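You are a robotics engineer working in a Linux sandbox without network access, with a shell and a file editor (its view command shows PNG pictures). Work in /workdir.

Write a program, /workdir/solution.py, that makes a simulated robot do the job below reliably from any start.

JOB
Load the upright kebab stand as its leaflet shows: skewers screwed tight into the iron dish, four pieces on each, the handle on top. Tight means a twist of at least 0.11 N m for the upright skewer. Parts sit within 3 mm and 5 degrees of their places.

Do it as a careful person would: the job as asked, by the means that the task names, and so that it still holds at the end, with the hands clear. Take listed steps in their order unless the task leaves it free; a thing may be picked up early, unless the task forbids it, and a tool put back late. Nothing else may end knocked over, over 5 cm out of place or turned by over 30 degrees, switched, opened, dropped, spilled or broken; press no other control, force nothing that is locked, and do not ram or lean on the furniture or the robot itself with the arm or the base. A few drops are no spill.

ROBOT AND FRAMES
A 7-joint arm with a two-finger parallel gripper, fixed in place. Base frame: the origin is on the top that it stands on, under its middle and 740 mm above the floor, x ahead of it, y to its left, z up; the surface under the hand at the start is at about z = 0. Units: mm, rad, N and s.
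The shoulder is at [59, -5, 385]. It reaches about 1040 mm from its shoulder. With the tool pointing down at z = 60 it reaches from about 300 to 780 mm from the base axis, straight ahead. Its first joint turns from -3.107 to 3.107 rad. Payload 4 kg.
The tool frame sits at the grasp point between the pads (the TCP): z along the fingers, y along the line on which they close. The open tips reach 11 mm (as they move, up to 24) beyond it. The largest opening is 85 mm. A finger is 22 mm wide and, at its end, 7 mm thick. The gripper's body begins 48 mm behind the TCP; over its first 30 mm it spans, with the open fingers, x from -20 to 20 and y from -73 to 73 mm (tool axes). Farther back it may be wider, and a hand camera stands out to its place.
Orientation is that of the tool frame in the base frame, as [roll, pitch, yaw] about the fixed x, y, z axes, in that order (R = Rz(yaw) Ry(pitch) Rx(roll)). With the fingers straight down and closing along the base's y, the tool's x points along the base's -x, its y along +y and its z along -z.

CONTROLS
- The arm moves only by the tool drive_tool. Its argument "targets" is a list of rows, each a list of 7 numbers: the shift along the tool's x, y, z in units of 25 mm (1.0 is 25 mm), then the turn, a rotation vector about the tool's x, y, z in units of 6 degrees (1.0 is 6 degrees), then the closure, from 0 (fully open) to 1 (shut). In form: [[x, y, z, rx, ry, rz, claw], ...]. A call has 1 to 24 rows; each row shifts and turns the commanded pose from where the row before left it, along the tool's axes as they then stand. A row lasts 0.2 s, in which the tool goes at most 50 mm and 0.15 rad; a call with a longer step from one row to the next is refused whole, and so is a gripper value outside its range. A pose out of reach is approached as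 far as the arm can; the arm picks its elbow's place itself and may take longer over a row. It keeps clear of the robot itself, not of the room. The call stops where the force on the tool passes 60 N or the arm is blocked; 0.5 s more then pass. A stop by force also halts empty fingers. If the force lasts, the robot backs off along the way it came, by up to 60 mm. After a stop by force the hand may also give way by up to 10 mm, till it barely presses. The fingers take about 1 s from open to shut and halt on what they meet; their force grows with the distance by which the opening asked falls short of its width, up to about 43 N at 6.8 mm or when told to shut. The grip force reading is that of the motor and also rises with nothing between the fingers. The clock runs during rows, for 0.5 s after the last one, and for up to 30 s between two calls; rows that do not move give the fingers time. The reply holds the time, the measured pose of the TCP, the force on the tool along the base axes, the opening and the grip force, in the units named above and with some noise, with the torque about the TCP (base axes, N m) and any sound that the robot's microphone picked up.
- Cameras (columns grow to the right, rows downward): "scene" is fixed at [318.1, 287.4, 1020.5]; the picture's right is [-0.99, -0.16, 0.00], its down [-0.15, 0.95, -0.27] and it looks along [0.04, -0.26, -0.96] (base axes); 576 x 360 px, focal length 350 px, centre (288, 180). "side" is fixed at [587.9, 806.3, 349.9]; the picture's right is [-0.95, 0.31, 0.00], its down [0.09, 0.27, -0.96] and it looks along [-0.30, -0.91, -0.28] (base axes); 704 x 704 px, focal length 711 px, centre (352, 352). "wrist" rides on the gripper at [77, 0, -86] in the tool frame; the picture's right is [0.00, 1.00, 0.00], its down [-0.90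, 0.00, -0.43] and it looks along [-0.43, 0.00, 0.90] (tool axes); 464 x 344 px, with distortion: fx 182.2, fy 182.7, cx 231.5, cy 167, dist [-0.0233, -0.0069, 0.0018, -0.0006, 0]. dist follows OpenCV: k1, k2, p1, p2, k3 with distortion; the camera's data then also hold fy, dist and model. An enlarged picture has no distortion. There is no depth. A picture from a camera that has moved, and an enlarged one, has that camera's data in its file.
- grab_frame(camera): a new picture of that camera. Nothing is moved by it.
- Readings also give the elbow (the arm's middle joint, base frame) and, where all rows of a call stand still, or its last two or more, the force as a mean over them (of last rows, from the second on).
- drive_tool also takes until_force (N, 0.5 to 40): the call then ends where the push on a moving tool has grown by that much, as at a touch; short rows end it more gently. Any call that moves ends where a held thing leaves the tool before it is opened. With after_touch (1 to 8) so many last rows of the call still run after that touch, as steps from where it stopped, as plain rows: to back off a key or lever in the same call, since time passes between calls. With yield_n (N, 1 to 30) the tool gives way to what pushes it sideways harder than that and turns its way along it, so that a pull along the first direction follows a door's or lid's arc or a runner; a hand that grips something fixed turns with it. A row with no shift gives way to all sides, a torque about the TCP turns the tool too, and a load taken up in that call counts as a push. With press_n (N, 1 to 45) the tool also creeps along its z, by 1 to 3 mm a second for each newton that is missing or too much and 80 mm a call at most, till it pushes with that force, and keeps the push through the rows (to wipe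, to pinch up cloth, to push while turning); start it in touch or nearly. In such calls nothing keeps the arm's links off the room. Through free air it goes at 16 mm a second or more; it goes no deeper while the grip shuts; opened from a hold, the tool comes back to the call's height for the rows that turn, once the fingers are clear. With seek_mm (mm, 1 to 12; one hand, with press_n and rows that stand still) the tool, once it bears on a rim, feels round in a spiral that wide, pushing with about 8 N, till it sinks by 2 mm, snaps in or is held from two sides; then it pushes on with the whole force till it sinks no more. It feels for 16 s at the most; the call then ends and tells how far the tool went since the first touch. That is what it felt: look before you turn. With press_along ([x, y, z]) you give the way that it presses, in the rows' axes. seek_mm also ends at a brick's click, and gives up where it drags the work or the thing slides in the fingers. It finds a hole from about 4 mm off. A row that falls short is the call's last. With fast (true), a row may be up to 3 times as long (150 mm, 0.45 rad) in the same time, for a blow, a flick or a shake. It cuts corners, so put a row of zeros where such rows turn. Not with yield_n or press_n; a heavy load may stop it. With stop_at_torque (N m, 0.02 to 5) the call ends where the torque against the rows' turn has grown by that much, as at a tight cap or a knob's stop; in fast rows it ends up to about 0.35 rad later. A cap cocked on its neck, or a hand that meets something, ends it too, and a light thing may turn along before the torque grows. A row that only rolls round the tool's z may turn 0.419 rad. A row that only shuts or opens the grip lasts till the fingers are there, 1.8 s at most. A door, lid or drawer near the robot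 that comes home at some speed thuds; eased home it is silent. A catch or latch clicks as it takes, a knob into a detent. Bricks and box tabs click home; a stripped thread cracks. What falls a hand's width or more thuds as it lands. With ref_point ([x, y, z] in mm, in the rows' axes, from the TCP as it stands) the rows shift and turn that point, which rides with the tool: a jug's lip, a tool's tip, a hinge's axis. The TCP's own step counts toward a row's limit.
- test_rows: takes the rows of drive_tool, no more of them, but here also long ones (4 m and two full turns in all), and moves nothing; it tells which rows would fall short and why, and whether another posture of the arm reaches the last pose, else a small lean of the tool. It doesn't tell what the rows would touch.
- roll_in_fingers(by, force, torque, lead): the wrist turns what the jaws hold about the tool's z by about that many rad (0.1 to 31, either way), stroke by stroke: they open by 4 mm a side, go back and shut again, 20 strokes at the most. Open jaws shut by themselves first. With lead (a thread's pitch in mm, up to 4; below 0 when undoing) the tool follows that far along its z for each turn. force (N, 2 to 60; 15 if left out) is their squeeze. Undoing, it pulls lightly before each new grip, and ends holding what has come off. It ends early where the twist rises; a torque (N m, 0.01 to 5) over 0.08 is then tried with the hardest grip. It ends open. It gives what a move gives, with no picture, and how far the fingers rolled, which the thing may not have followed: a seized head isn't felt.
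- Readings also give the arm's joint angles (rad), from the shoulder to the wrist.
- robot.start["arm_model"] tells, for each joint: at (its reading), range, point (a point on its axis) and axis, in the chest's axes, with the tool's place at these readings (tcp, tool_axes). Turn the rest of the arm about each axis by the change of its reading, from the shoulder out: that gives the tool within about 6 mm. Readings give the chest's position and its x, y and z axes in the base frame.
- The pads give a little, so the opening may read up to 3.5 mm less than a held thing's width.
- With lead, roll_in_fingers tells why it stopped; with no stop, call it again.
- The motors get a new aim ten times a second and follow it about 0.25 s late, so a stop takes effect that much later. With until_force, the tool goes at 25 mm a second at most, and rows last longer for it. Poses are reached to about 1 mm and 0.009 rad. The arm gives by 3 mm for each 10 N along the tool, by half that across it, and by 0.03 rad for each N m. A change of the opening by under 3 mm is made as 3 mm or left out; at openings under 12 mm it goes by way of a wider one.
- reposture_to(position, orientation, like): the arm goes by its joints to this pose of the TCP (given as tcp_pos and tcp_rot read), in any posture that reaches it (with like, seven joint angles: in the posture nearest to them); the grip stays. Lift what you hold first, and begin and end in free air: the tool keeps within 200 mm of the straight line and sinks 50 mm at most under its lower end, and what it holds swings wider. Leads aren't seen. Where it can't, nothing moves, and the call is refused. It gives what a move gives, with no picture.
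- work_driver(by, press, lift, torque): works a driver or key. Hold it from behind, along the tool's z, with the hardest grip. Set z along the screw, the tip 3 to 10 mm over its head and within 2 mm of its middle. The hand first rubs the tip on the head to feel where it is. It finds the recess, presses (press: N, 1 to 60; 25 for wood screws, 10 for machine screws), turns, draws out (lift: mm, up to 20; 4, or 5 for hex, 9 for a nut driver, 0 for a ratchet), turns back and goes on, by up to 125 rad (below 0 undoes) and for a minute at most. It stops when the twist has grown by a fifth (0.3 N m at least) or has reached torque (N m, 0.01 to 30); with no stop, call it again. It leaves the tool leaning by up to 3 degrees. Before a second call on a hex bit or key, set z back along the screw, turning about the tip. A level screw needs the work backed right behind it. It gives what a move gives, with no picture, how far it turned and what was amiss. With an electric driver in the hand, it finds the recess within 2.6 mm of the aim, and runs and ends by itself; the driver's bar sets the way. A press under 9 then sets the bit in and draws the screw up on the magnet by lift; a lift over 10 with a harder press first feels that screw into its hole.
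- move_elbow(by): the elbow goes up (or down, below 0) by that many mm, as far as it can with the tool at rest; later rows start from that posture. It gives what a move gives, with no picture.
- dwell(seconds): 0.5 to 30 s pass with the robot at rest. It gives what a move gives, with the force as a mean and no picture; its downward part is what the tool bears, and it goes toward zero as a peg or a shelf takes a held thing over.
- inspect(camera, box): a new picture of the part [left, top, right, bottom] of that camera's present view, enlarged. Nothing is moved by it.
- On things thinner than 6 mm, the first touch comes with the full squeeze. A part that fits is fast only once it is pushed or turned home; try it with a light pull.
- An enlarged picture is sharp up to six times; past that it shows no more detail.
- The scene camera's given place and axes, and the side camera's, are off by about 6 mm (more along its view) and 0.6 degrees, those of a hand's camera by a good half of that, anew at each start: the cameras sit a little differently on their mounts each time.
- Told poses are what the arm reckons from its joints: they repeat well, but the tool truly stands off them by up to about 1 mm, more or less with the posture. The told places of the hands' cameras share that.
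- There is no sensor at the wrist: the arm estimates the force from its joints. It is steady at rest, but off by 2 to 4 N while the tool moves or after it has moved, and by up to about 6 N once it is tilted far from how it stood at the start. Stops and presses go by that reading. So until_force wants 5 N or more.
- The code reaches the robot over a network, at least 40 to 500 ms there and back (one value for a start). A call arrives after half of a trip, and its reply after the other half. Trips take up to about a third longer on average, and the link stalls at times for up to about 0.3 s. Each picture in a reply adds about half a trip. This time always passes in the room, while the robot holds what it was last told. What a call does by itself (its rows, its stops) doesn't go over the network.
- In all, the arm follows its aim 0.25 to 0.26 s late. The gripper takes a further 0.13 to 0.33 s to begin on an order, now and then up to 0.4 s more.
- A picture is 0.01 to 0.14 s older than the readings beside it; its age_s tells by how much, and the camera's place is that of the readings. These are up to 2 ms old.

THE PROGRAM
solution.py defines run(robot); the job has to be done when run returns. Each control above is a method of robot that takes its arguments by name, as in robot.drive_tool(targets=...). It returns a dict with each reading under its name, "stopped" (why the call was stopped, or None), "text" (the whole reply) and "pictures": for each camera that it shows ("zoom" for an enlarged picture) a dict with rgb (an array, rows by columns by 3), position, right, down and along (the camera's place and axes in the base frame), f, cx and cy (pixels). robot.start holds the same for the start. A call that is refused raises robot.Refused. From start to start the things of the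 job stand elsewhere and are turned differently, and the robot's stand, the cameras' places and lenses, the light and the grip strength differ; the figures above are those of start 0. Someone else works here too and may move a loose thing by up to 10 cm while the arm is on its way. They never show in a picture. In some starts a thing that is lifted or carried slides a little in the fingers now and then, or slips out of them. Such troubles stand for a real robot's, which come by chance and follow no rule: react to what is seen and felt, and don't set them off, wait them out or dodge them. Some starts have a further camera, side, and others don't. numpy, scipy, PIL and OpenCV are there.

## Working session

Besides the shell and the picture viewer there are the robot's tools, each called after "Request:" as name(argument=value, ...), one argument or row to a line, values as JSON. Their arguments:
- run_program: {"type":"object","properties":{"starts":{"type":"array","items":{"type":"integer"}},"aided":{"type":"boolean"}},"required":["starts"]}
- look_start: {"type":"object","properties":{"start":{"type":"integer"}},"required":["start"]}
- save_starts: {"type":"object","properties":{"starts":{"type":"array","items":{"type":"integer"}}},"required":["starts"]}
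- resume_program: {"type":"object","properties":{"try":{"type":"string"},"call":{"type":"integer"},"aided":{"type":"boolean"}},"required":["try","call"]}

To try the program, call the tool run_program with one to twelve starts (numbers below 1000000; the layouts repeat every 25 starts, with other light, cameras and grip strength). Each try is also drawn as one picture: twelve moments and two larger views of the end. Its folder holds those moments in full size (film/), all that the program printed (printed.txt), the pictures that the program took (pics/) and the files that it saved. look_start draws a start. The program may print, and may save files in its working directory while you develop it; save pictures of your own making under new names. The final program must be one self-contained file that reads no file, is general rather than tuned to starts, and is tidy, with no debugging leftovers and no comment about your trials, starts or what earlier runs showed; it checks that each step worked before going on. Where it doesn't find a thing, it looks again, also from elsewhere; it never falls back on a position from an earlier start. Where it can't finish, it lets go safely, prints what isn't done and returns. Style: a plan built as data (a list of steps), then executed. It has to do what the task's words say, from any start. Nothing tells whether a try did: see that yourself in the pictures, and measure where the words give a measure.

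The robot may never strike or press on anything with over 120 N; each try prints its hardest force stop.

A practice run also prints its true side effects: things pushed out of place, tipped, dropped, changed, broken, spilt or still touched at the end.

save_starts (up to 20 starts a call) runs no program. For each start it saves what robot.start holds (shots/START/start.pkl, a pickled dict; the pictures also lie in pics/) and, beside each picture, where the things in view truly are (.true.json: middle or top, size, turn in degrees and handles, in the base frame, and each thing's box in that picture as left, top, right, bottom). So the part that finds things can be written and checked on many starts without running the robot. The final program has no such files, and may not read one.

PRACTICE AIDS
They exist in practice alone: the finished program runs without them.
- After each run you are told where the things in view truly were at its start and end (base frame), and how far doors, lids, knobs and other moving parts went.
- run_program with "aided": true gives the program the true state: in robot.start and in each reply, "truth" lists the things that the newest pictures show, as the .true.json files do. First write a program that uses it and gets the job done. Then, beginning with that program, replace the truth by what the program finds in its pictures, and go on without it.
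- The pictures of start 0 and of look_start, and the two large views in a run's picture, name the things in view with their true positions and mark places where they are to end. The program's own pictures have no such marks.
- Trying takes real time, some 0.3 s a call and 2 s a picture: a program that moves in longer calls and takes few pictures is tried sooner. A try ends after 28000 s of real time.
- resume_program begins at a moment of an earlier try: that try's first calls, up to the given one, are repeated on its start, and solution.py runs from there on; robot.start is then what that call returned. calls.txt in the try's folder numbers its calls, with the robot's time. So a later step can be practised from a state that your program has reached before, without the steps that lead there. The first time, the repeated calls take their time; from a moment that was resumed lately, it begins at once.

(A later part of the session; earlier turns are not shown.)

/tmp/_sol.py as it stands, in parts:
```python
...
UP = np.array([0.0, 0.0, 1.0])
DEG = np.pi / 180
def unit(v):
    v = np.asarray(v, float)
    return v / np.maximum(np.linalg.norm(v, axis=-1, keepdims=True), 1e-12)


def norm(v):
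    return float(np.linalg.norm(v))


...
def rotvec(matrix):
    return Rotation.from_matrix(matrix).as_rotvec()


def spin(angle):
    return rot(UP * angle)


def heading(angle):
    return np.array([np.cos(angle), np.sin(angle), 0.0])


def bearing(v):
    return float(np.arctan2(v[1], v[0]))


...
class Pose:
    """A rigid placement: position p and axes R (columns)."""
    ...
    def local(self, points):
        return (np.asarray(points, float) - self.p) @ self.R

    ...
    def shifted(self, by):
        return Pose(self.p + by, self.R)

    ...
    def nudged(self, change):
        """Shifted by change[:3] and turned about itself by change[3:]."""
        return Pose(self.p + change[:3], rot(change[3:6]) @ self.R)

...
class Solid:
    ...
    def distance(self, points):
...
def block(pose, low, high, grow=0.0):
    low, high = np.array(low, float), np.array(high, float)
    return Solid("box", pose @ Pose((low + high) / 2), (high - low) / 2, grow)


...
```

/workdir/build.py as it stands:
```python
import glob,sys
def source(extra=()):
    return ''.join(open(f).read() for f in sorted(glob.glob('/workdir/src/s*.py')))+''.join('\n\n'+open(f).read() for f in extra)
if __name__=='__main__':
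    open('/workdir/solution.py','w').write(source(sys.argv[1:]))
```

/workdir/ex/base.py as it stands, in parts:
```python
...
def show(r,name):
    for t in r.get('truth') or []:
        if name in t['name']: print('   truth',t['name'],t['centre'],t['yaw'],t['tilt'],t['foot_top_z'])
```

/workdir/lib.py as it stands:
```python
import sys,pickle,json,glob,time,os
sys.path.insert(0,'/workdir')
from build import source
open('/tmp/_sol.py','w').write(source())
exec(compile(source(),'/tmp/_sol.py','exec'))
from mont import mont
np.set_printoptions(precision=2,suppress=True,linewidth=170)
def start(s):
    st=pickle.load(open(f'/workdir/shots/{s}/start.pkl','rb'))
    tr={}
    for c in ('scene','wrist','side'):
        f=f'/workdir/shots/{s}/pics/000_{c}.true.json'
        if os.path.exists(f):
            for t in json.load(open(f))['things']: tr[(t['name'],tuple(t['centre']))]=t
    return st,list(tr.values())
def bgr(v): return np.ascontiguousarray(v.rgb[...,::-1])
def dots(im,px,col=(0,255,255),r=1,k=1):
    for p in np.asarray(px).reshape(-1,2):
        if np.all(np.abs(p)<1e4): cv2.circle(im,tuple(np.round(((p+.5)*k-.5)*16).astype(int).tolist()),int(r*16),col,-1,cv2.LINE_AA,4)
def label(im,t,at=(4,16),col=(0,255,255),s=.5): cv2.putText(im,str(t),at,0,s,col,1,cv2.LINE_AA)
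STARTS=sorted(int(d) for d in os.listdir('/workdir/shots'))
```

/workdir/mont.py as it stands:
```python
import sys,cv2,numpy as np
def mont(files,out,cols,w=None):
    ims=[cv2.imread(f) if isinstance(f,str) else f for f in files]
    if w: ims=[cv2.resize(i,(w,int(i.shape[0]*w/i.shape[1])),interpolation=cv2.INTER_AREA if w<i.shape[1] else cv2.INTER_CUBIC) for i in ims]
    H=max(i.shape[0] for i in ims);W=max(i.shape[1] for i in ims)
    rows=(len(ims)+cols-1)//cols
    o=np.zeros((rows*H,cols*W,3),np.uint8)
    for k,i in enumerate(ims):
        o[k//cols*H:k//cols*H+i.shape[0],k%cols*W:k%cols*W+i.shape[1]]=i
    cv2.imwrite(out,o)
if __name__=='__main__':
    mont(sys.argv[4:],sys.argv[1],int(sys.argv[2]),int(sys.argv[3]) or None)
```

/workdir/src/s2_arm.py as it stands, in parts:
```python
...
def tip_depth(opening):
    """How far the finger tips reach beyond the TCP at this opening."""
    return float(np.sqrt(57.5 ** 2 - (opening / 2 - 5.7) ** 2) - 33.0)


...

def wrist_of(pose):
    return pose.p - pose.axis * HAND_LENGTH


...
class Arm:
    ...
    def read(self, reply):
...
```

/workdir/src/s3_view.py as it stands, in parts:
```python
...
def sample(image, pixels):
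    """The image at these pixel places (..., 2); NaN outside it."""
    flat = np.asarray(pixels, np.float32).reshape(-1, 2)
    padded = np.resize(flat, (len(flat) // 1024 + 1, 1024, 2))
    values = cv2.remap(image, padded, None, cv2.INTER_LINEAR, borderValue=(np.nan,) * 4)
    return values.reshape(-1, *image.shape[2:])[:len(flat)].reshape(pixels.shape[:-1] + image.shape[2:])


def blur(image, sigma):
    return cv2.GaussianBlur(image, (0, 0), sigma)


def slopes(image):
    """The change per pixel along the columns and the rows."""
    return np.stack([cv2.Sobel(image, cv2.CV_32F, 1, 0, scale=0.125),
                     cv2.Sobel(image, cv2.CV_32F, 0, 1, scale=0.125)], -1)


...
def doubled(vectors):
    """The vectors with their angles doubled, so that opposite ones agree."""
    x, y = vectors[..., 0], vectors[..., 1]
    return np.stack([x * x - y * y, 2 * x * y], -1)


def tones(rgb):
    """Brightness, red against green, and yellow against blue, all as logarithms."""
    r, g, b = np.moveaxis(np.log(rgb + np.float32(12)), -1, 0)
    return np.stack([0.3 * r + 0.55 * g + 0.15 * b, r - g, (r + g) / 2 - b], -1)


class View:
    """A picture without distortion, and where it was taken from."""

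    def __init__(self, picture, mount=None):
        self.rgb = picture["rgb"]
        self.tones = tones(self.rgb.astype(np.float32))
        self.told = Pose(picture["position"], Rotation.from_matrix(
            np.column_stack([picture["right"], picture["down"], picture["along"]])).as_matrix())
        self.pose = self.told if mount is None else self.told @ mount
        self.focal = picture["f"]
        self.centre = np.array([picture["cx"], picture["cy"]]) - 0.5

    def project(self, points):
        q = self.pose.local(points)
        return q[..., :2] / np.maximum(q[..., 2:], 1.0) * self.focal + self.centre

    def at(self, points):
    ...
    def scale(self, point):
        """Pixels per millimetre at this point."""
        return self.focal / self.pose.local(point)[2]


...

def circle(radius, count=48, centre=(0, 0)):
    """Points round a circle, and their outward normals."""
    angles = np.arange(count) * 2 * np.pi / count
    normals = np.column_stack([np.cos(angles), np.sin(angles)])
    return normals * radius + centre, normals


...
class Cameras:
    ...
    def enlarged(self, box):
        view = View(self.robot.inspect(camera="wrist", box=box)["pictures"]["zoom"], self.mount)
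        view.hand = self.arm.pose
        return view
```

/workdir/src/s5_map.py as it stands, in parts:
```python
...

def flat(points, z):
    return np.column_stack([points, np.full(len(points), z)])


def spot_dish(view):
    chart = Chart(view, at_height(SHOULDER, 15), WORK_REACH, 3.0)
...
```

Request:
run_program(
  starts=[1,3,16,102,9,7,122,110],
  aided=true,
)

```text
start 1: the program ran to its end; ended at 238 s after 190 calls; force stops 0; side effects: none; picture: runs/014_start1/film.png
truly, at the start (base frame, mm): iron drip dish middle [620.0, -105.0, 14.0], turned 152.0 degrees; orange tikka cube middle [530.0, 113.0, 14.0], turned 124.0 degrees; orange tikka cube middle [405.0, 210.0, 14.0], turned -144.0 degrees; orange tikka cube middle [453.0, -140.0, 14.0], turned 22.0 degrees; onion chunk middle [506.0, -219.0, 9.0], turned -4.0 degrees; onion chunk middle [352.0, -215.0, 9.0], turned -54.0 degrees; onion chunk middle [480.0, 186.0, 9.0], turned -84.0 degrees; green tikka cube middle [444.0, 55.0, 26.0], turned -108.0 degrees; green tikka cube middle [262.0, 47.0, 14.0], turned 44.0 degrees; green tikka cube middle [331.0, 136.0, 16.0], turned 45.0 degrees; paneer cube middle [433.0, -195.0, 10.0], turned 38.0 degrees; paneer cube middle [554.0, 32.0, 22.0], turned 157.0 degrees; paneer cube middle [283.0, -140.0, 10.0], turned -20.0 degrees; three-armed handle middle [859.0, -325.0, 16.0], turned -93.0 degrees; upright skewer middle [603.0, -438.0, 80.0], turned -23.0 degrees; upright skewer middle [631.0, -374.0, 80.0], turned -23.0 degrees
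truly, at the end (base frame, mm): iron drip dish middle [620.0, -105.0, 14.0], turned 152.0 degrees; orange tikka cube middle [530.0, 113.0, 14.0], turned 124.0 degrees; orange tikka cube middle [405.0, 210.0, 14.0], turned -144.0 degrees; orange tikka cube middle [453.0, -140.0, 14.0], turned 22.0 degrees; onion chunk middle [506.0, -219.0, 9.0], turned -4.0 degrees; onion chunk middle [352.0, -215.0, 9.0], turned -54.0 degrees; onion chunk middle [480.0, 186.0, 9.0], turned -84.0 degrees; green tikka cube middle [444.0, 55.0, 26.0], turned -108.0 degrees; green tikka cube middle [262.0, 47.0, 14.0], turned 44.0 degrees; green tikka cube middle [331.0, 136.0, 16.0], turned 45.0 degrees; paneer cube middle [433.0, -195.0, 10.0], turned 38.0 degrees; paneer cube middle [554.0, 32.0, 22.0], turned 157.0 degrees; paneer cube middle [283.0, -140.0, 10.0], turned -20.0 degrees; three-armed handle middle [859.0, -325.0, 16.0], turned -93.0 degrees; upright skewer middle [603.0, -438.0, 80.0], turned -23.0 degrees; upright skewer middle [631.0, -374.0, 80.0], turned -23.0 degrees
leaflet [ -24.74873734 -123.74368671    0.        ]
t 237.3 76

start 3: the program ran to its end; ended at 238 s after 189 calls; force stops 0; side effects: none; picture: runs/014_start3/film.png
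truly, at the start (base frame, mm): iron drip dish middle [325.0, 232.0, 14.0], turned -87.0 degrees; orange tikka cube middle [141.0, 477.0, 14.0], turned -116.0 degrees; orange tikka cube middle [490.0, 570.0, 14.0], turned 77.0 degrees; orange tikka cube middle [112.0, 560.0, 14.0], turned 77.0 degrees; onion chunk middle [156.0, 340.0, 9.0], turned -111.0 degrees; onion chunk middle [279.0, 597.0, 14.0], turned -2.0 degrees; onion chunk middle [281.0, 472.0, 21.0], turned -174.0 degrees; green tikka cube middle [176.0, 570.0, 26.0], turned 41.0 degrees; green tikka cube middle [337.0, 522.0, 26.0], turned 116.0 degrees; green tikka cube middle [357.0, 600.0, 16.0], turned -84.0 degrees; paneer cube middle [212.0, 407.0, 22.0], turned -41.0 degrees; paneer cube middle [418.0, 607.0, 10.0], turned 128.0 degrees; paneer cube middle [293.0, 381.0, 22.0], turned -29.0 degrees; three-armed handle middle [346.0, -85.0, 16.0], turned 24.0 degrees; upright skewer middle [222.0, 32.0, 80.0], turned -77.0 degrees; upright skewer middle [290.0, 47.0, 80.0], turned -77.0 degrees
truly, at the end (base frame, mm): iron drip dish middle [325.0, 232.0, 14.0], turned -87.0 degrees; orange tikka cube middle [141.0, 477.0, 14.0], turned -116.0 degrees; orange tikka cube middle [490.0, 570.0, 14.0], turned 77.0 degrees; orange tikka cube middle [112.0, 560.0, 14.0], turned 77.0 degrees; onion chunk middle [156.0, 340.0, 9.0], turned -111.0 degrees; onion chunk middle [279.0, 597.0, 14.0], turned -2.0 degrees; onion chunk middle [281.0, 472.0, 21.0], turned -174.0 degrees; green tikka cube middle [176.0, 570.0, 26.0], turned 41.0 degrees; green tikka cube middle [337.0, 522.0, 26.0], turned 116.0 degrees; green tikka cube middle [357.0, 600.0, 16.0], turned -84.0 degrees; paneer cube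 middle [212.0, 407.0, 22.0], turned -41.0 degrees; paneer cube middle [418.0, 607.0, 10.0], turned 128.0 degrees; paneer cube middle [293.0, 381.0, 22.0], turned -29.0 degrees; three-armed handle middle [346.0, -85.0, 16.0], turned 24.0 degrees; upright skewer middle [222.0, 32.0, 80.0], turned -77.0 degrees; upright skewer middle [290.0, 47.0, 80.0], turned -77.0 degrees
leaflet [   1.20262912 -145.08119686    0.        ]
t 237.4 76

start 16: the program ran to its end; ended at 325 s after 187 calls; force stops 0; side effects: none; picture: runs/014_start16/film.png
truly, at the start (base frame, mm): iron drip dish middle [178.0, -213.0, 14.0], turned 105.0 degrees; orange tikka cube middle [469.0, -358.0, 26.0], turned 177.0 degrees; orange tikka cube middle [523.0, -263.0, 26.0], turned -41.0 degrees; orange tikka cube middle [518.0, -207.0, 26.0], turned -165.0 degrees; onion chunk middle [433.0, -50.0, 9.0], turned 169.0 degrees; onion chunk middle [513.0, -443.0, 9.0], turned -111.0 degrees; onion chunk middle [192.0, -386.0, 9.0], turned 70.0 degrees; green tikka cube middle [348.0, -325.0, 26.0], turned 70.0 degrees; green tikka cube middle [498.0, -66.0, 14.0], turned -156.0 degrees; green tikka cube middle [568.0, -397.0, 14.0], turned 4.0 degrees; paneer cube middle [361.0, -82.0, 10.0], turned -111.0 degrees; paneer cube middle [333.0, -231.0, 22.0], turned -123.0 degrees; paneer cube middle [560.0, -143.0, 10.0], turned -64.0 degrees; three-armed handle middle [-128.0, -311.0, 16.0], turned 170.0 degrees; upright skewer middle [-8.0, -178.0, 80.0], turned -179.0 degrees; upright skewer middle [-6.0, -248.0, 80.0], turned -179.0 degrees
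truly, at the end (base frame, mm): iron drip dish middle [178.0, -213.0, 14.0], turned 105.0 degrees; orange tikka cube middle [469.0, -358.0, 26.0], turned 177.0 degrees; orange tikka cube middle [523.0, -263.0, 26.0], turned -41.0 degrees; orange tikka cube middle [518.0, -207.0, 26.0], turned -165.0 degrees; onion chunk middle [433.0, -50.0, 9.0], turned 169.0 degrees; onion chunk middle [513.0, -443.0, 9.0], turned -111.0 degrees; onion chunk middle [192.0, -386.0, 9.0], turned 70.0 degrees; green tikka cube middle [348.0, -325.0, 26.0], turned 70.0 degrees; green tikka cube middle [498.0, -66.0, 14.0], turned -156.0 degrees; green tikka cube middle [568.0, -397.0, 14.0], turned 4.0 degrees; paneer cube middle [361.0, -82.0, 10.0], turned -111.0 degrees; paneer cube middle [333.0, -231.0, 22.0], turned -123.0 degrees; paneer cube middle [560.0, -143.0, 10.0], turned -64.0 degrees; three-armed handle middle [-128.0, -311.0, 16.0], turned 170.0 degrees; upright skewer middle [-8.0, -178.0, 80.0], turned -179.0 degrees; upright skewer middle [-6.0, -248.0, 80.0], turned -179.0 degrees
leaflet [   5. -215.    0.]
t 324.1 76

start 102: the program ran to its end; ended at 266 s after 192 calls; force stops 0; side effects: none; picture: runs/014_start102/film.png
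truly, at the start (base frame, mm): iron drip dish middle [501.0, -100.0, 14.0], turned 133.0 degrees; orange tikka cube middle [160.0, 37.0, 14.0], turned -109.0 degrees; orange tikka cube middle [317.0, 28.0, 26.0], turned -26.0 degrees; orange tikka cube middle [395.0, 184.0, 26.0], turned -155.0 degrees; onion chunk middle [350.0, -153.0, 9.0], turned -51.0 degrees; onion chunk middle [280.0, 97.0, 21.0], turned -176.0 degrees; onion chunk middle [410.0, -18.0, 15.0], turned -166.0 degrees; green tikka cube middle [223.0, 167.0, 14.0], turned 129.0 degrees; green tikka cube middle [468.0, 157.0, 17.0], turned 24.0 degrees; green tikka cube middle [389.0, 86.0, 26.0], turned -173.0 degrees; paneer cube middle [296.0, 235.0, 10.0], turned 78.0 degrees; paneer cube middle [250.0, -98.0, 10.0], turned -109.0 degrees; paneer cube middle [614.0, -19.0, 10.0], turned -90.0 degrees; three-armed handle middle [809.0, -195.0, 16.0], turned -63.0 degrees; upright skewer middle [522.0, -315.0, 80.0], turned -54.0 degrees; upright skewer middle [578.0, -274.0, 80.0], turned -54.0 degrees
truly, at the end (base frame, mm): iron drip dish middle [501.0, -100.0, 14.0], turned 133.0 degrees; orange tikka cube middle [160.0, 37.0, 14.0], turned -109.0 degrees; orange tikka cube middle [317.0, 28.0, 26.0], turned -26.0 degrees; orange tikka cube middle [395.0, 184.0, 26.0], turned -155.0 degrees; onion chunk middle [350.0, -153.0, 9.0], turned -51.0 degrees; onion chunk middle [280.0, 97.0, 21.0], turned -176.0 degrees; onion chunk middle [410.0, -18.0, 15.0], turned -166.0 degrees; green tikka cube middle [223.0, 167.0, 14.0], turned 129.0 degrees; green tikka cube middle [468.0, 157.0, 17.0], turned 24.0 degrees; green tikka cube middle [389.0, 86.0, 26.0], turned -173.0 degrees;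 paneer cube middle [296.0, 235.0, 10.0], turned 78.0 degrees; paneer cube middle [250.0, -98.0, 10.0], turned -109.0 degrees; paneer cube middle [614.0, -19.0, 10.0], turned -90.0 degrees; three-armed handle middle [809.0, -195.0, 16.0], turned -63.0 degrees; upright skewer middle [522.0, -315.0, 80.0], turned -54.0 degrees; upright skewer middle [578.0, -274.0, 80.0], turned -54.0 degrees
leaflet [   7.07106781 -197.98989873    0.        ]
t 265.3 76

start 9: the program ran to its end; ended at 296 s after 188 calls; force stops 0; side effects: none; picture: runs/014_start9/film.png
truly, at the start (base frame, mm): iron drip dish middle [271.0, -242.0, 14.0], turned 180.0 degrees; orange tikka cube middle [542.0, -151.0, 26.0], turned -56.0 degrees; orange tikka cube middle [571.0, -73.0, 14.0], turned -102.0 degrees; orange tikka cube middle [393.0, -291.0, 16.0], turned -89.0 degrees; onion chunk middle [644.0, -94.0, 9.0], turned 159.0 degrees; onion chunk middle [445.0, -401.0, 9.0], turned 95.0 degrees; onion chunk middle [517.0, -295.0, 21.0], turned -16.0 degrees; green tikka cube middle [577.0, -211.0, 26.0], turned -96.0 degrees; green tikka cube middle [349.0, -94.0, 14.0], turned -90.0 degrees; green tikka cube middle [672.0, -303.0, 16.0], turned 98.0 degrees; paneer cube middle [656.0, -182.0, 10.0], turned 35.0 degrees; paneer cube middle [515.0, -425.0, 10.0], turned -141.0 degrees; paneer cube middle [382.0, -378.0, 10.0], turned 11.0 degrees; three-armed handle middle [-72.0, -309.0, 16.0], turned -56.0 degrees; upright skewer middle [85.0, -165.0, 80.0], turned -169.0 degrees; upright skewer middle [98.0, -234.0, 80.0], turned -169.0 degrees
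truly, at the end (base frame, mm): iron drip dish middle [271.0, -242.0, 14.0], turned 180.0 degrees; orange tikka cube middle [542.0, -151.0, 26.0], turned -56.0 degrees; orange tikka cube middle [571.0, -73.0, 14.0], turned -102.0 degrees; orange tikka cube middle [393.0, -291.0, 16.0], turned -89.0 degrees; onion chunk middle [644.0, -94.0, 9.0], turned 159.0 degrees; onion chunk middle [445.0, -401.0, 9.0], turned 95.0 degrees; onion chunk middle [517.0, -295.0, 21.0], turned -16.0 degrees; green tikka cube middle [577.0, -211.0, 26.0], turned -96.0 degrees; green tikka cube middle [349.0, -94.0, 14.0], turned -90.0 degrees; green tikka cube middle [672.0, -303.0, 16.0], turned 98.0 degrees; paneer cube middle [656.0, -182.0, 10.0], turned 35.0 degrees; paneer cube middle [515.0, -425.0, 10.0], turned -141.0 degrees; paneer cube middle [382.0, -378.0, 10.0], turned 11.0 degrees; three-armed handle middle [-72.0, -309.0, 16.0], turned -56.0 degrees; upright skewer middle [85.0, -165.0, 80.0], turned -169.0 degrees; upright skewer middle [98.0, -234.0, 80.0], turned -169.0 degrees
leaflet [  10. -195.    0.]
t 295.0 76

start 7: the program ran to its end; ended at 276 s after 187 calls; force stops 0; side effects: none; picture: runs/014_start7/film.png
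truly, at the start (base frame, mm): iron drip dish middle [277.0, -258.0, 14.0], turned 168.0 degrees; orange tikka cube middle [612.0, -107.0, 14.0], turned 41.0 degrees; orange tikka cube middle [541.0, -209.0, 26.0], turned -173.0 degrees; orange tikka cube middle [555.0, -427.0, 26.0], turned 153.0 degrees; onion chunk middle [326.0, -111.0, 9.0], turned 166.0 degrees; onion chunk middle [323.0, -410.0, 9.0], turned 144.0 degrees; onion chunk middle [651.0, -250.0, 9.0], turned -12.0 degrees; green tikka cube middle [668.0, -407.0, 16.0], turned 89.0 degrees; green tikka cube middle [476.0, -134.0, 14.0], turned 83.0 degrees; green tikka cube middle [186.0, -452.0, 14.0], turned 163.0 degrees; paneer cube middle [658.0, -325.0, 10.0], turned -62.0 degrees; paneer cube middle [415.0, -114.0, 10.0], turned 135.0 degrees; paneer cube middle [655.0, -166.0, 10.0], turned -82.0 degrees; three-armed handle middle [5.0, -202.0, 16.0], turned 92.0 degrees; upright skewer middle [115.0, -225.0, 80.0], turned -180.0 degrees; upright skewer middle [115.0, -295.0, 80.0], turned -180.0 degrees
truly, at the end (base frame, mm): iron drip dish middle [277.0, -258.0, 14.0], turned 168.0 degrees; orange tikka cube middle [612.0, -107.0, 14.0], turned 41.0 degrees; orange tikka cube middle [541.0, -209.0, 26.0], turned -173.0 degrees; orange tikka cube middle [555.0, -427.0, 26.0], turned 153.0 degrees; onion chunk middle [326.0, -111.0, 9.0], turned 166.0 degrees; onion chunk middle [323.0, -410.0, 9.0], turned 144.0 degrees; onion chunk middle [651.0, -250.0, 9.0], turned -12.0 degrees; green tikka cube middle [668.0, -407.0, 16.0], turned 89.0 degrees; green tikka cube middle [476.0, -134.0, 14.0], turned 83.0 degrees; green tikka cube middle [186.0, -452.0, 14.0], turned 163.0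 degrees; paneer cube middle [658.0, -325.0, 10.0], turned -62.0 degrees; paneer cube middle [415.0, -114.0, 10.0], turned 135.0 degrees; paneer cube middle [655.0, -166.0, 10.0], turned -82.0 degrees; three-armed handle middle [5.0, -202.0, 16.0], turned 92.0 degrees; upright skewer middle [115.0, -225.0, 80.0], turned -180.0 degrees; upright skewer middle [115.0, -295.0, 80.0], turned -180.0 degrees
leaflet [  -5. -230.    0.]
t 275.3 76

start 122: the program ran to its end; ended at 348 s after 202 calls; force stops 0; side effects: none; picture: runs/014_start122/film.png
truly, at the start (base frame, mm): iron drip dish middle [522.0, 351.0, 14.0], turned 164.0 degrees; orange tikka cube middle [311.0, 420.0, 26.0], turned 144.0 degrees; orange tikka cube middle [323.0, 206.0, 26.0], turned 63.0 degrees; orange tikka cube middle [260.0, 421.0, 26.0], turned -4.0 degrees; onion chunk middle [171.0, 319.0, 21.0], turned 38.0 degrees; onion chunk middle [176.0, 390.0, 21.0], turned -152.0 degrees; onion chunk middle [205.0, 464.0, 9.0], turned -129.0 degrees; green tikka cube middle [134.0, 457.0, 14.0], turned -18.0 degrees; green tikka cube middle [284.0, 104.0, 14.0], turned 43.0 degrees; green tikka cube middle [406.0, 96.0, 14.0], turned -11.0 degrees; paneer cube middle [453.0, 132.0, 10.0], turned -97.0 degrees; paneer cube middle [221.0, 111.0, 10.0], turned -156.0 degrees; paneer cube middle [378.0, 420.0, 22.0], turned -165.0 degrees; three-armed handle middle [860.0, 363.0, 16.0], turned -18.0 degrees; upright skewer middle [726.0, 151.0, 80.0], turned 14.0 degrees; upright skewer middle [708.0, 219.0, 80.0], turned 14.0 degrees
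truly, at the end (base frame, mm): iron drip dish middle [522.0, 351.0, 14.0], turned 164.0 degrees; orange tikka cube middle [311.0, 420.0, 26.0], turned 144.0 degrees; orange tikka cube middle [323.0, 206.0, 26.0], turned 63.0 degrees; orange tikka cube middle [260.0, 421.0, 26.0], turned -4.0 degrees; onion chunk middle [171.0, 319.0, 21.0], turned 38.0 degrees; onion chunk middle [176.0, 390.0, 21.0], turned -152.0 degrees; onion chunk middle [205.0, 464.0, 9.0], turned -129.0 degrees; green tikka cube middle [134.0, 457.0, 14.0], turned -18.0 degrees; green tikka cube middle [284.0, 104.0, 14.0], turned 43.0 degrees; green tikka cube middle [406.0, 96.0, 14.0], turned -11.0 degrees; paneer cube middle [453.0, 132.0, 10.0], turned -97.0 degrees; paneer cube middle [221.0, 111.0, 10.0], turned -156.0 degrees; paneer cube middle [344.0, 366.0, 22.0], turned -160.0 degrees; three-armed handle middle [860.0, 363.0, 16.0], turned -18.0 degrees; upright skewer middle [726.0, 151.0, 80.0], turned 14.0 degrees; upright skewer middle [708.0, 219.0, 80.0], turned 14.0 degrees
leaflet [ -88.11210642 -117.73383839    0.        ]
t 346.9 76

start 110: the program ran to its end; ended at 297 s after 195 calls; force stops 0; side effects: none; picture: runs/014_start110/film.png
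truly, at the start (base frame, mm): iron drip dish middle [254.0, 173.0, 14.0], turned -81.0 degrees; orange tikka cube middle [410.0, 424.0, 26.0], turned -32.0 degrees; orange tikka cube middle [126.0, 315.0, 14.0], turned 0.0 degrees; orange tikka cube middle [250.0, 482.0, 26.0], turned -76.0 degrees; onion chunk middle [232.0, 348.0, 21.0], turned -161.0 degrees; onion chunk middle [317.0, 498.0, 21.0], turned 89.0 degrees; onion chunk middle [157.0, 553.0, 9.0], turned 19.0 degrees; green tikka cube middle [448.0, 376.0, 17.0], turned -160.0 degrees; green tikka cube middle [440.0, 245.0, 14.0], turned -73.0 degrees; green tikka cube middle [450.0, 574.0, 14.0], turned -50.0 degrees; paneer cube middle [481.0, 455.0, 10.0], turned 127.0 degrees; paneer cube middle [127.0, 393.0, 10.0], turned 57.0 degrees; paneer cube middle [291.0, 385.0, 22.0], turned 80.0 degrees; three-armed handle middle [234.0, -157.0, 16.0], turned -125.0 degrees; upright skewer middle [255.0, -8.0, 80.0], turned -87.0 degrees; upright skewer middle [325.0, -4.0, 80.0], turned -87.0 degrees
truly, at the end (base frame, mm): iron drip dish middle [254.0, 173.0, 14.0], turned -81.0 degrees; orange tikka cube middle [410.0, 424.0, 26.0], turned -32.0 degrees; orange tikka cube middle [126.0, 315.0, 14.0], turned 0.0 degrees; orange tikka cube middle [250.0, 482.0, 26.0], turned -76.0 degrees; onion chunk middle [232.0, 348.0, 21.0], turned -161.0 degrees; onion chunk middle [317.0, 498.0, 21.0], turned 89.0 degrees; onion chunk middle [157.0, 553.0, 9.0], turned 19.0 degrees; green tikka cube middle [448.0, 376.0, 17.0], turned -160.0 degrees; green tikka cube middle [415.0, 200.0, 14.0], turned -73.0 degrees; green tikka cube middle [450.0, 574.0, 14.0], turned -50.0 degrees; paneer cube middle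 [481.0, 455.0, 10.0], turned 127.0 degrees; paneer cube middle [127.0, 393.0, 10.0], turned 57.0 degrees; paneer cube middle [291.0, 385.0, 22.0], turned 80.0 degrees; three-armed handle middle [234.0, -157.0, 16.0], turned -125.0 degrees; upright skewer middle [255.0, -8.0, 80.0], turned -87.0 degrees; upright skewer middle [325.0, -4.0, 80.0], turned -87.0 degrees
leaflet [   5. -230.    0.]
t 296.2 76
```

```bash
cd /workdir && cat >> lib.py <<'E'
DATA={int(d.split('start')[1]):d for d in sorted(glob.glob('/workdir/runs/01[34]_start*'))}
def data(s): return pickle.load(open(DATA[s]+'/data.pkl','rb'))
def views(D,tag,mount=None):
    out=[]
    for e in D['log']:
        if e['tag']==tag:
            v=View(e['pic'],mount); v.hand=Pose(e['p'],e['R']); v.truth=e['truth']; v.w=e['w']; v.q=e['q']; out.append(v)
    return out
E
python3 - <<'E'
from lib import *
ims=[]
for s in (0,16,102):
    D=data(s)
    ims+=[bgr(views(D,t)[i]) for t,i in (('dish',0),('nut',0),('tip',1),('handle',0))]
mont(ims,'v/a.png',4)
E
```

```text
(no output)
```

View /workdir/v/a.png

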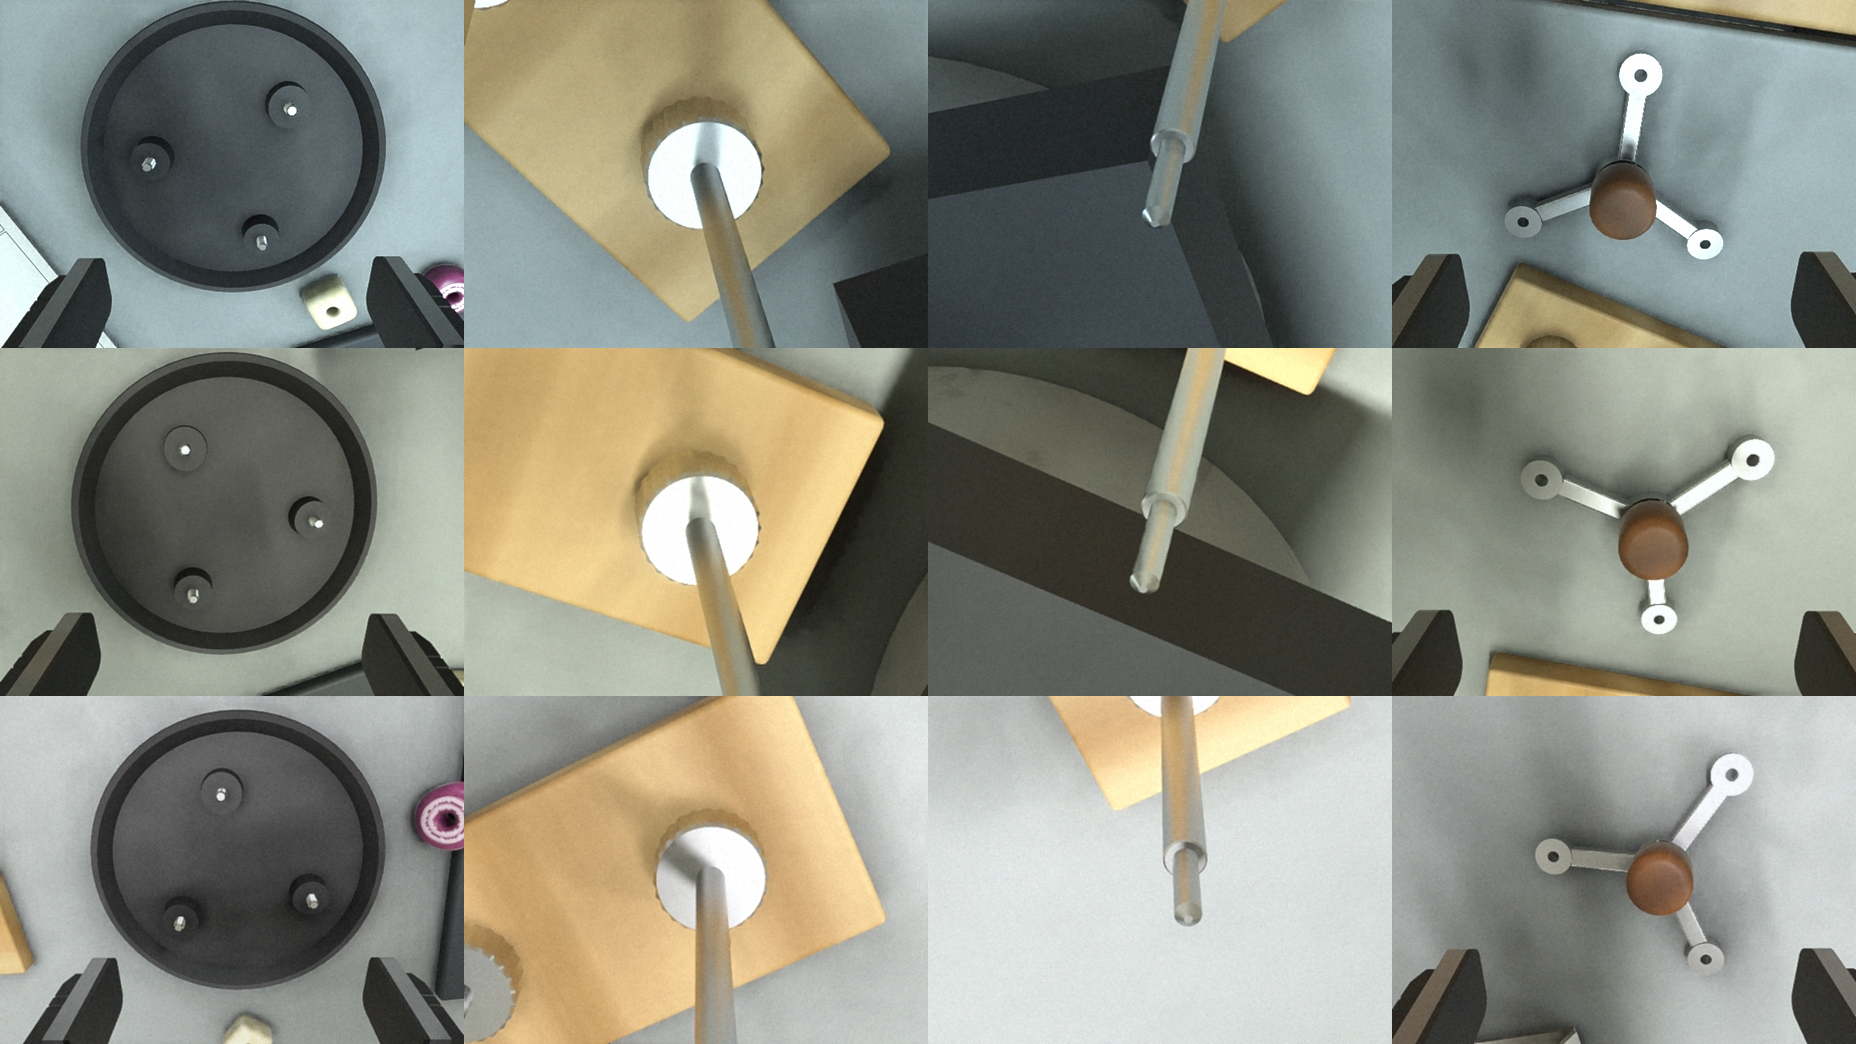

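```bash
cd /workdir && cat > src/s4_fit.py <<'E'


# --------------------------------------------------------------------------
# Fitting models of the metal parts to the edges in pictures
# --------------------------------------------------------------------------


class Turned:
    """A round body: its profile, the circles that show as edges, and the heights between which its flanks show."""

    def __init__(self, profile, rims=(), flanks=(), bore=0.0, at=(0, 0, 0)):
        self.radii, self.heights = np.array(profile, float).T
        self.rims, self.flanks, self.bore, self.at = rims, flanks, bore, np.array(at, float)

    def moved(self, to):
        return Turned(np.column_stack([self.radii, self.heights]), self.rims, self.flanks, self.bore, self.at + to)

    def radius(self, z):
        return np.interp(z, self.heights, self.radii, left=0, right=0)

    def holds(self, points):
        q = points - self.at
        radial = np.hypot(q[..., 0], q[..., 1])
        return ((radial < self.radius(q[..., 2]) - 0.2) & (radial > self.bore + 0.2 * bool(self.bore))
                & (q[..., 2] < self.heights[-1] - 0.2))

    def edges(self, eye, spacing):
        """Points on the edges seen from the eye, and the edges' directions there."""
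        for radius, z in self.rims:
            points, normals = circle(radius, int(np.clip(2 * np.pi * radius / spacing, 14, 100)))
            yield flat(points, z) + self.at, flat(normals @ [[0, 1], [-1, 0]], 0)
        to_eye = eye - self.at
        for low, high in self.flanks:
            z = np.linspace(low, high, int(np.clip((high - low) / spacing, 3, 30)) + 2)[1:-1]
            slope = (self.radius(z[-1]) - self.radius(z[0])) / (z[-1] - z[0])
            cosine = (self.radius(z[0]) + slope * (to_eye[2] - z[0])) / max(norm(to_eye[:2]), 1e-6)
            for side in (-1, 1) if abs(cosine) < 0.9 else ():
                out = heading(bearing(to_eye) + side * np.arccos(cosine))
                yield self.at + np.outer(self.radius(z), out) + np.outer(z, UP), np.tile(UP + slope * out, (len(z), 1))


def outline(model, pose, view, spacing=4.0):
    """The model's edge points that the view shows, in the model's frame, and the edges' normals in the picture."""
    eye = pose.local(view.pose.p)
    step = spacing / max(view.scale(pose.p), 0.1)
    points, tangents = (np.vstack(part) for part in zip(*(edge for body in model for edge in body.edges(eye, step))))
    pixels = view.project(pose(points))
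    shown = ((pixels > 3) & (pixels < np.array(view.rgb.shape[1::-1]) - 4)).all(1)
    points, tangents, pixels = points[shown], tangents[shown], pixels[shown]
    sight = points[:, None] + unit(eye - points)[:, None] * np.geomspace(0.6, min(norm(eye), 260), 80)[:, None]
    hidden = np.zeros(len(points), bool)
    for body in model:
        hidden |= body.holds(sight).any(1)
    for solid in view.blinds:
        hidden |= (solid.distance(pose(sight[:, 25:])) < 0).any(1)
    along = unit(view.project(pose(points + 0.1 * tangents)) - pixels)
    return points[~hidden], along[~hidden] @ [[0, 1], [-1, 0]]


def edge_offsets(view, pixels, normals, reach):
    """For each point, how far along its normal the likeliest edge lies, and from 0 to 1 how clear that edge is."""
    steps = np.arange(-reach - 2, reach + 2.01, 0.5)
    across = pixels[:, None] + normals[:, None] * steps[:, None]
    along = (normals @ [[0, 1], [-1, 0]])[:, None]
    profile = np.nan_to_num(np.mean([sample(view.smooth, across + k * along) for k in (-1.5, 0, 1.5)], 0))
    rise = np.linalg.norm(profile[:, 2:] - profile[:, :-2], axis=-1)
    rise /= np.sqrt(np.median(profile.mean(-1), 1, keepdims=True) + 30)
    middle, before, after = rise[:, 1:-1], rise[:, :-2], rise[:, 2:]
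    clear = middle ** 2 / (middle ** 2 + 0.5 ** 2)
    merit = clear * middle ** 0.3 * (middle >= before) * (middle > after) * np.exp(-(steps[2:-2] / reach) ** 2)
    best = np.arange(len(pixels)), merit.argmax(1)
    bend = np.minimum(before[best] - 2 * middle[best] + after[best], -1e-6)
    shift = np.clip(0.25 * (before[best] - after[best]) / bend, -0.25, 0.25)
    return steps[2:-2][best[1]] + shift, clear[best] * (merit[best] > 0)


def spread(shift, rise, tilt, turn):
    """How far a pose may be off, in millimetres and degrees, along and about the base's axes."""
    return np.array([shift, shift, rise, tilt * DEG, tilt * DEG, turn * DEG])


def fit(model, start, views, leeway, reach=8.0, mount_leeway=None):
    """The pose near the start that lays the model on the views' edges, and the share of its outline that they bear out.

    With mount_leeway the views' common mount is fitted too.
    """
    leeway = leeway if mount_leeway is None else np.concatenate([leeway, mount_leeway])
    change, mount = np.zeros(len(leeway)), views[0].mount

    def place(numbers):
        if mount_leeway is not None:
            for view in views:
                view.seat(mount.nudged(numbers[6:]))
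        return start.nudged(numbers)

    def positions(numbers):
        pose = place(numbers)
        return np.concatenate([(view.project(pose(points)) * normals).sum(1)
                               for view, (points, normals) in zip(views, outlines)])

    for width in [*np.geomspace(reach, 2.5, 5), 2.0, 2.0]:
        pose = place(change)
        outlines = [outline(model, pose, view) for view in views]
        if sum(len(points) for points, _ in outlines) < 20:
            return start, 0.0
        offsets, clear = np.hstack([edge_offsets(view, view.project(pose(points)), normals, width)
                                    for view, (points, normals) in zip(views, outlines) if len(points)])
        now = positions(change)
        slope = np.column_stack([(positions(change + 1e-3 * step) - now) / 1e-3 for step in np.diag(leeway)])
        misses = offsets
        for _ in range(4):
            weights = 0.3 * clear / (1 + (misses / (0.25 * width)) ** 2)
            step = np.linalg.solve(slope.T * weights @ slope + np.eye(len(leeway)),
                                   slope.T * weights @ offsets - change / leeway)
            misses = offsets - slope @ step
        change = change + step * leeway
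    return place(change), float(np.mean(clear * (np.abs(misses) < 1.0)))


def search(model, starts, view, reach, step):
    """The best of the starts, each shifted over a level grid, by how well the model lies on the view's edges."""
    grain = max(1.0, 0.6 * step * view.scale(starts[0].p))
    gradients = [slopes(blur(channel, grain)) * grain for channel in np.moveaxis(view.smooth, -1, 0)]
    field = sum(doubled(g) for g in gradients) / (sum((g ** 2).sum(-1, keepdims=True) for g in gradients) + 60)
    steps = np.arange(-int(reach / step), int(reach / step) + 1) * step
    shifts = flat(np.stack(np.meshgrid(steps, steps), -1).reshape(-1, 2), 0)
    best = (-1.0, starts[0])
    for start in starts:
        points, normals = outline(model, start, view, 7.0)
        if len(points) >= 10:
            seen = np.nan_to_num(sample(field, view.project(start(points) + shifts[:, None])))
            scores = (seen * doubled(normals)).sum(-1).mean(1)
            best = max(best, (scores.max(), start.shifted(shifts[scores.argmax()])), key=lambda found: found[0])
    return best[1]
E
python3 - <<'E'
p='src/s3_view.py'; s=open(p).read()
s=s.replace('''    def __init__(self, picture, mount=None):
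        self.rgb = picture["rgb"]
        self.tones = tones(self.rgb.astype(np.float32))
''','''    def __init__(self, picture, mount=Pose()):
        self.rgb = picture["rgb"]
        self.smooth = blur(self.rgb.astype(np.float32), 0.7)
        self.tones = tones(self.smooth)
        self.blinds = []
''').replace('''        self.pose = self.told if mount is None else self.told @ mount
        self.focal = picture["f"]
        self.centre = np.array([picture["cx"], picture["cy"]]) - 0.5
''','''        self.focal = picture["f"]
        self.centre = np.array([picture["cx"], picture["cy"]]) - 0.5
        self.seat(mount)

    def seat(self, mount):
        self.mount, self.pose = mount, self.told @ mount
''').replace('''        view.hand = self.arm.pose
''','''        view.blinds = finger_solids(self.arm.pose, self.arm.opening)
''')
s=s.replace('''def circle(radius''','''def flat(points, z):
    return np.column_stack([points, np.full(len(points), z)])


def circle(radius''')
open(p,'w').write(s)
p='src/s5_map.py'; s=open(p).read()
s=s.replace('''def flat(points, z):
    return np.column_stack([points, np.full(len(points), z)])


''','')
open(p,'w').write(s)
p='src/s2_arm.py'; s=open(p).read()
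s=s.replace('''def wrist_of(''','''def finger_solids(pose, opening):
    """What the fingers hide from the hand camera."""
    y, tip = opening / 2 + 0.3, tip_depth(opening)
    sides = pose, pose @ Pose(R=spin(np.pi))
    return [block(side, low, high) for side in sides for low, high in (
        ([-12.5, y, tip - 40], [12.5, y + 9, tip + 1.5]),
        ([-9, y, tip - 44], [9, y + 16, tip - 5]),
        ([-18, y + 3, tip - 75], [18, y + 34, tip - 36]))]


def wrist_of(''')
open(p,'w').write(s)
s=open('lib.py').read()
s=s.replace("def views(D,tag,mount=None):","def views(D,tag,mount=Pose()):").replace("v.truth=e['truth'];","v.blinds=finger_solids(v.hand,e['w']); v.truth=e['truth'];")
s+='''
def overlay(model,pose,v,k=2,im=None,col=(0,0,255)):
    im=cv2.resize(bgr(v),None,fx=k,fy=k,interpolation=cv2.INTER_CUBIC) if im is None else im
    pts,n=outline(model,pose,v,6); dots(im,v.project(pose(pts)),col,.9,k); return im
'''
open('lib.py','w').write(s)
E
cat > t5.py <<'E'
from lib import *
def dishmodel(d):
    rim=Turned([(d['rb'],0),(d['ro'],d['h'])],[(d['ro'],d['h']),(d['ri'],d['h']),(d['rf'],d['hf'])],bore=d['ri']-1.5)
    m=[rim]
    for k in range(3):
        at=heading(k*120*DEG)*d['R']
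        m+=[Turned([(d['br'],d['hf']),(d['br'],d['bh'])],[(d['br'],d['bh'])],[(d['hf'],d['bh'])],at=at),Turned([(d['sr'],d['bh']),(d['sr'],d['sh'])],[(d['st'],d['sh'])],[(d['bh'],d['sh'])],at=at)]
    return m
d0=dict(rb=80,ro=86,h=20,ri=81,rf=77,hf=6,R=48,br=11.5,bh=18,sr=3,sh=27,st=2.5)
if __name__=='__main__':
  ims=[]
  for s in (0,16):
    D=data(s); vs=views(D,'dish'); t=vs[0].truth
    p=Pose([*t['centre'][:2],0],spin((t['yaw']+90)*DEG)); m=dishmodel(d0)
    t0=time.time(); p2,sup=fit(m,p,vs,spread(10,.3,.1,5),14,spread(4,4,.5,.5)); print(time.time()-t0,sup,p2.p,p.p,vs[0].mount.p,rotvec(vs[0].mount.R)/DEG)
    ims.append(overlay(m,p2,vs[0]))
  mont(ims,'v/a.png',2)
E
python3 t5.py
```

```text
0.8211665153503418 0.5504554225919275 [ 342.25 -119.73    0.  ] [ 342. -119.    0.] [-1.87  0.74  1.17] [-0.42  0.08  0.06]
0.8128726482391357 0.5549289342584829 [ 177.36 -213.45    0.01] [ 178. -213.    0.] [ 0.8  -0.44  4.54] [ 0.04 -0.34 -0.06]
```

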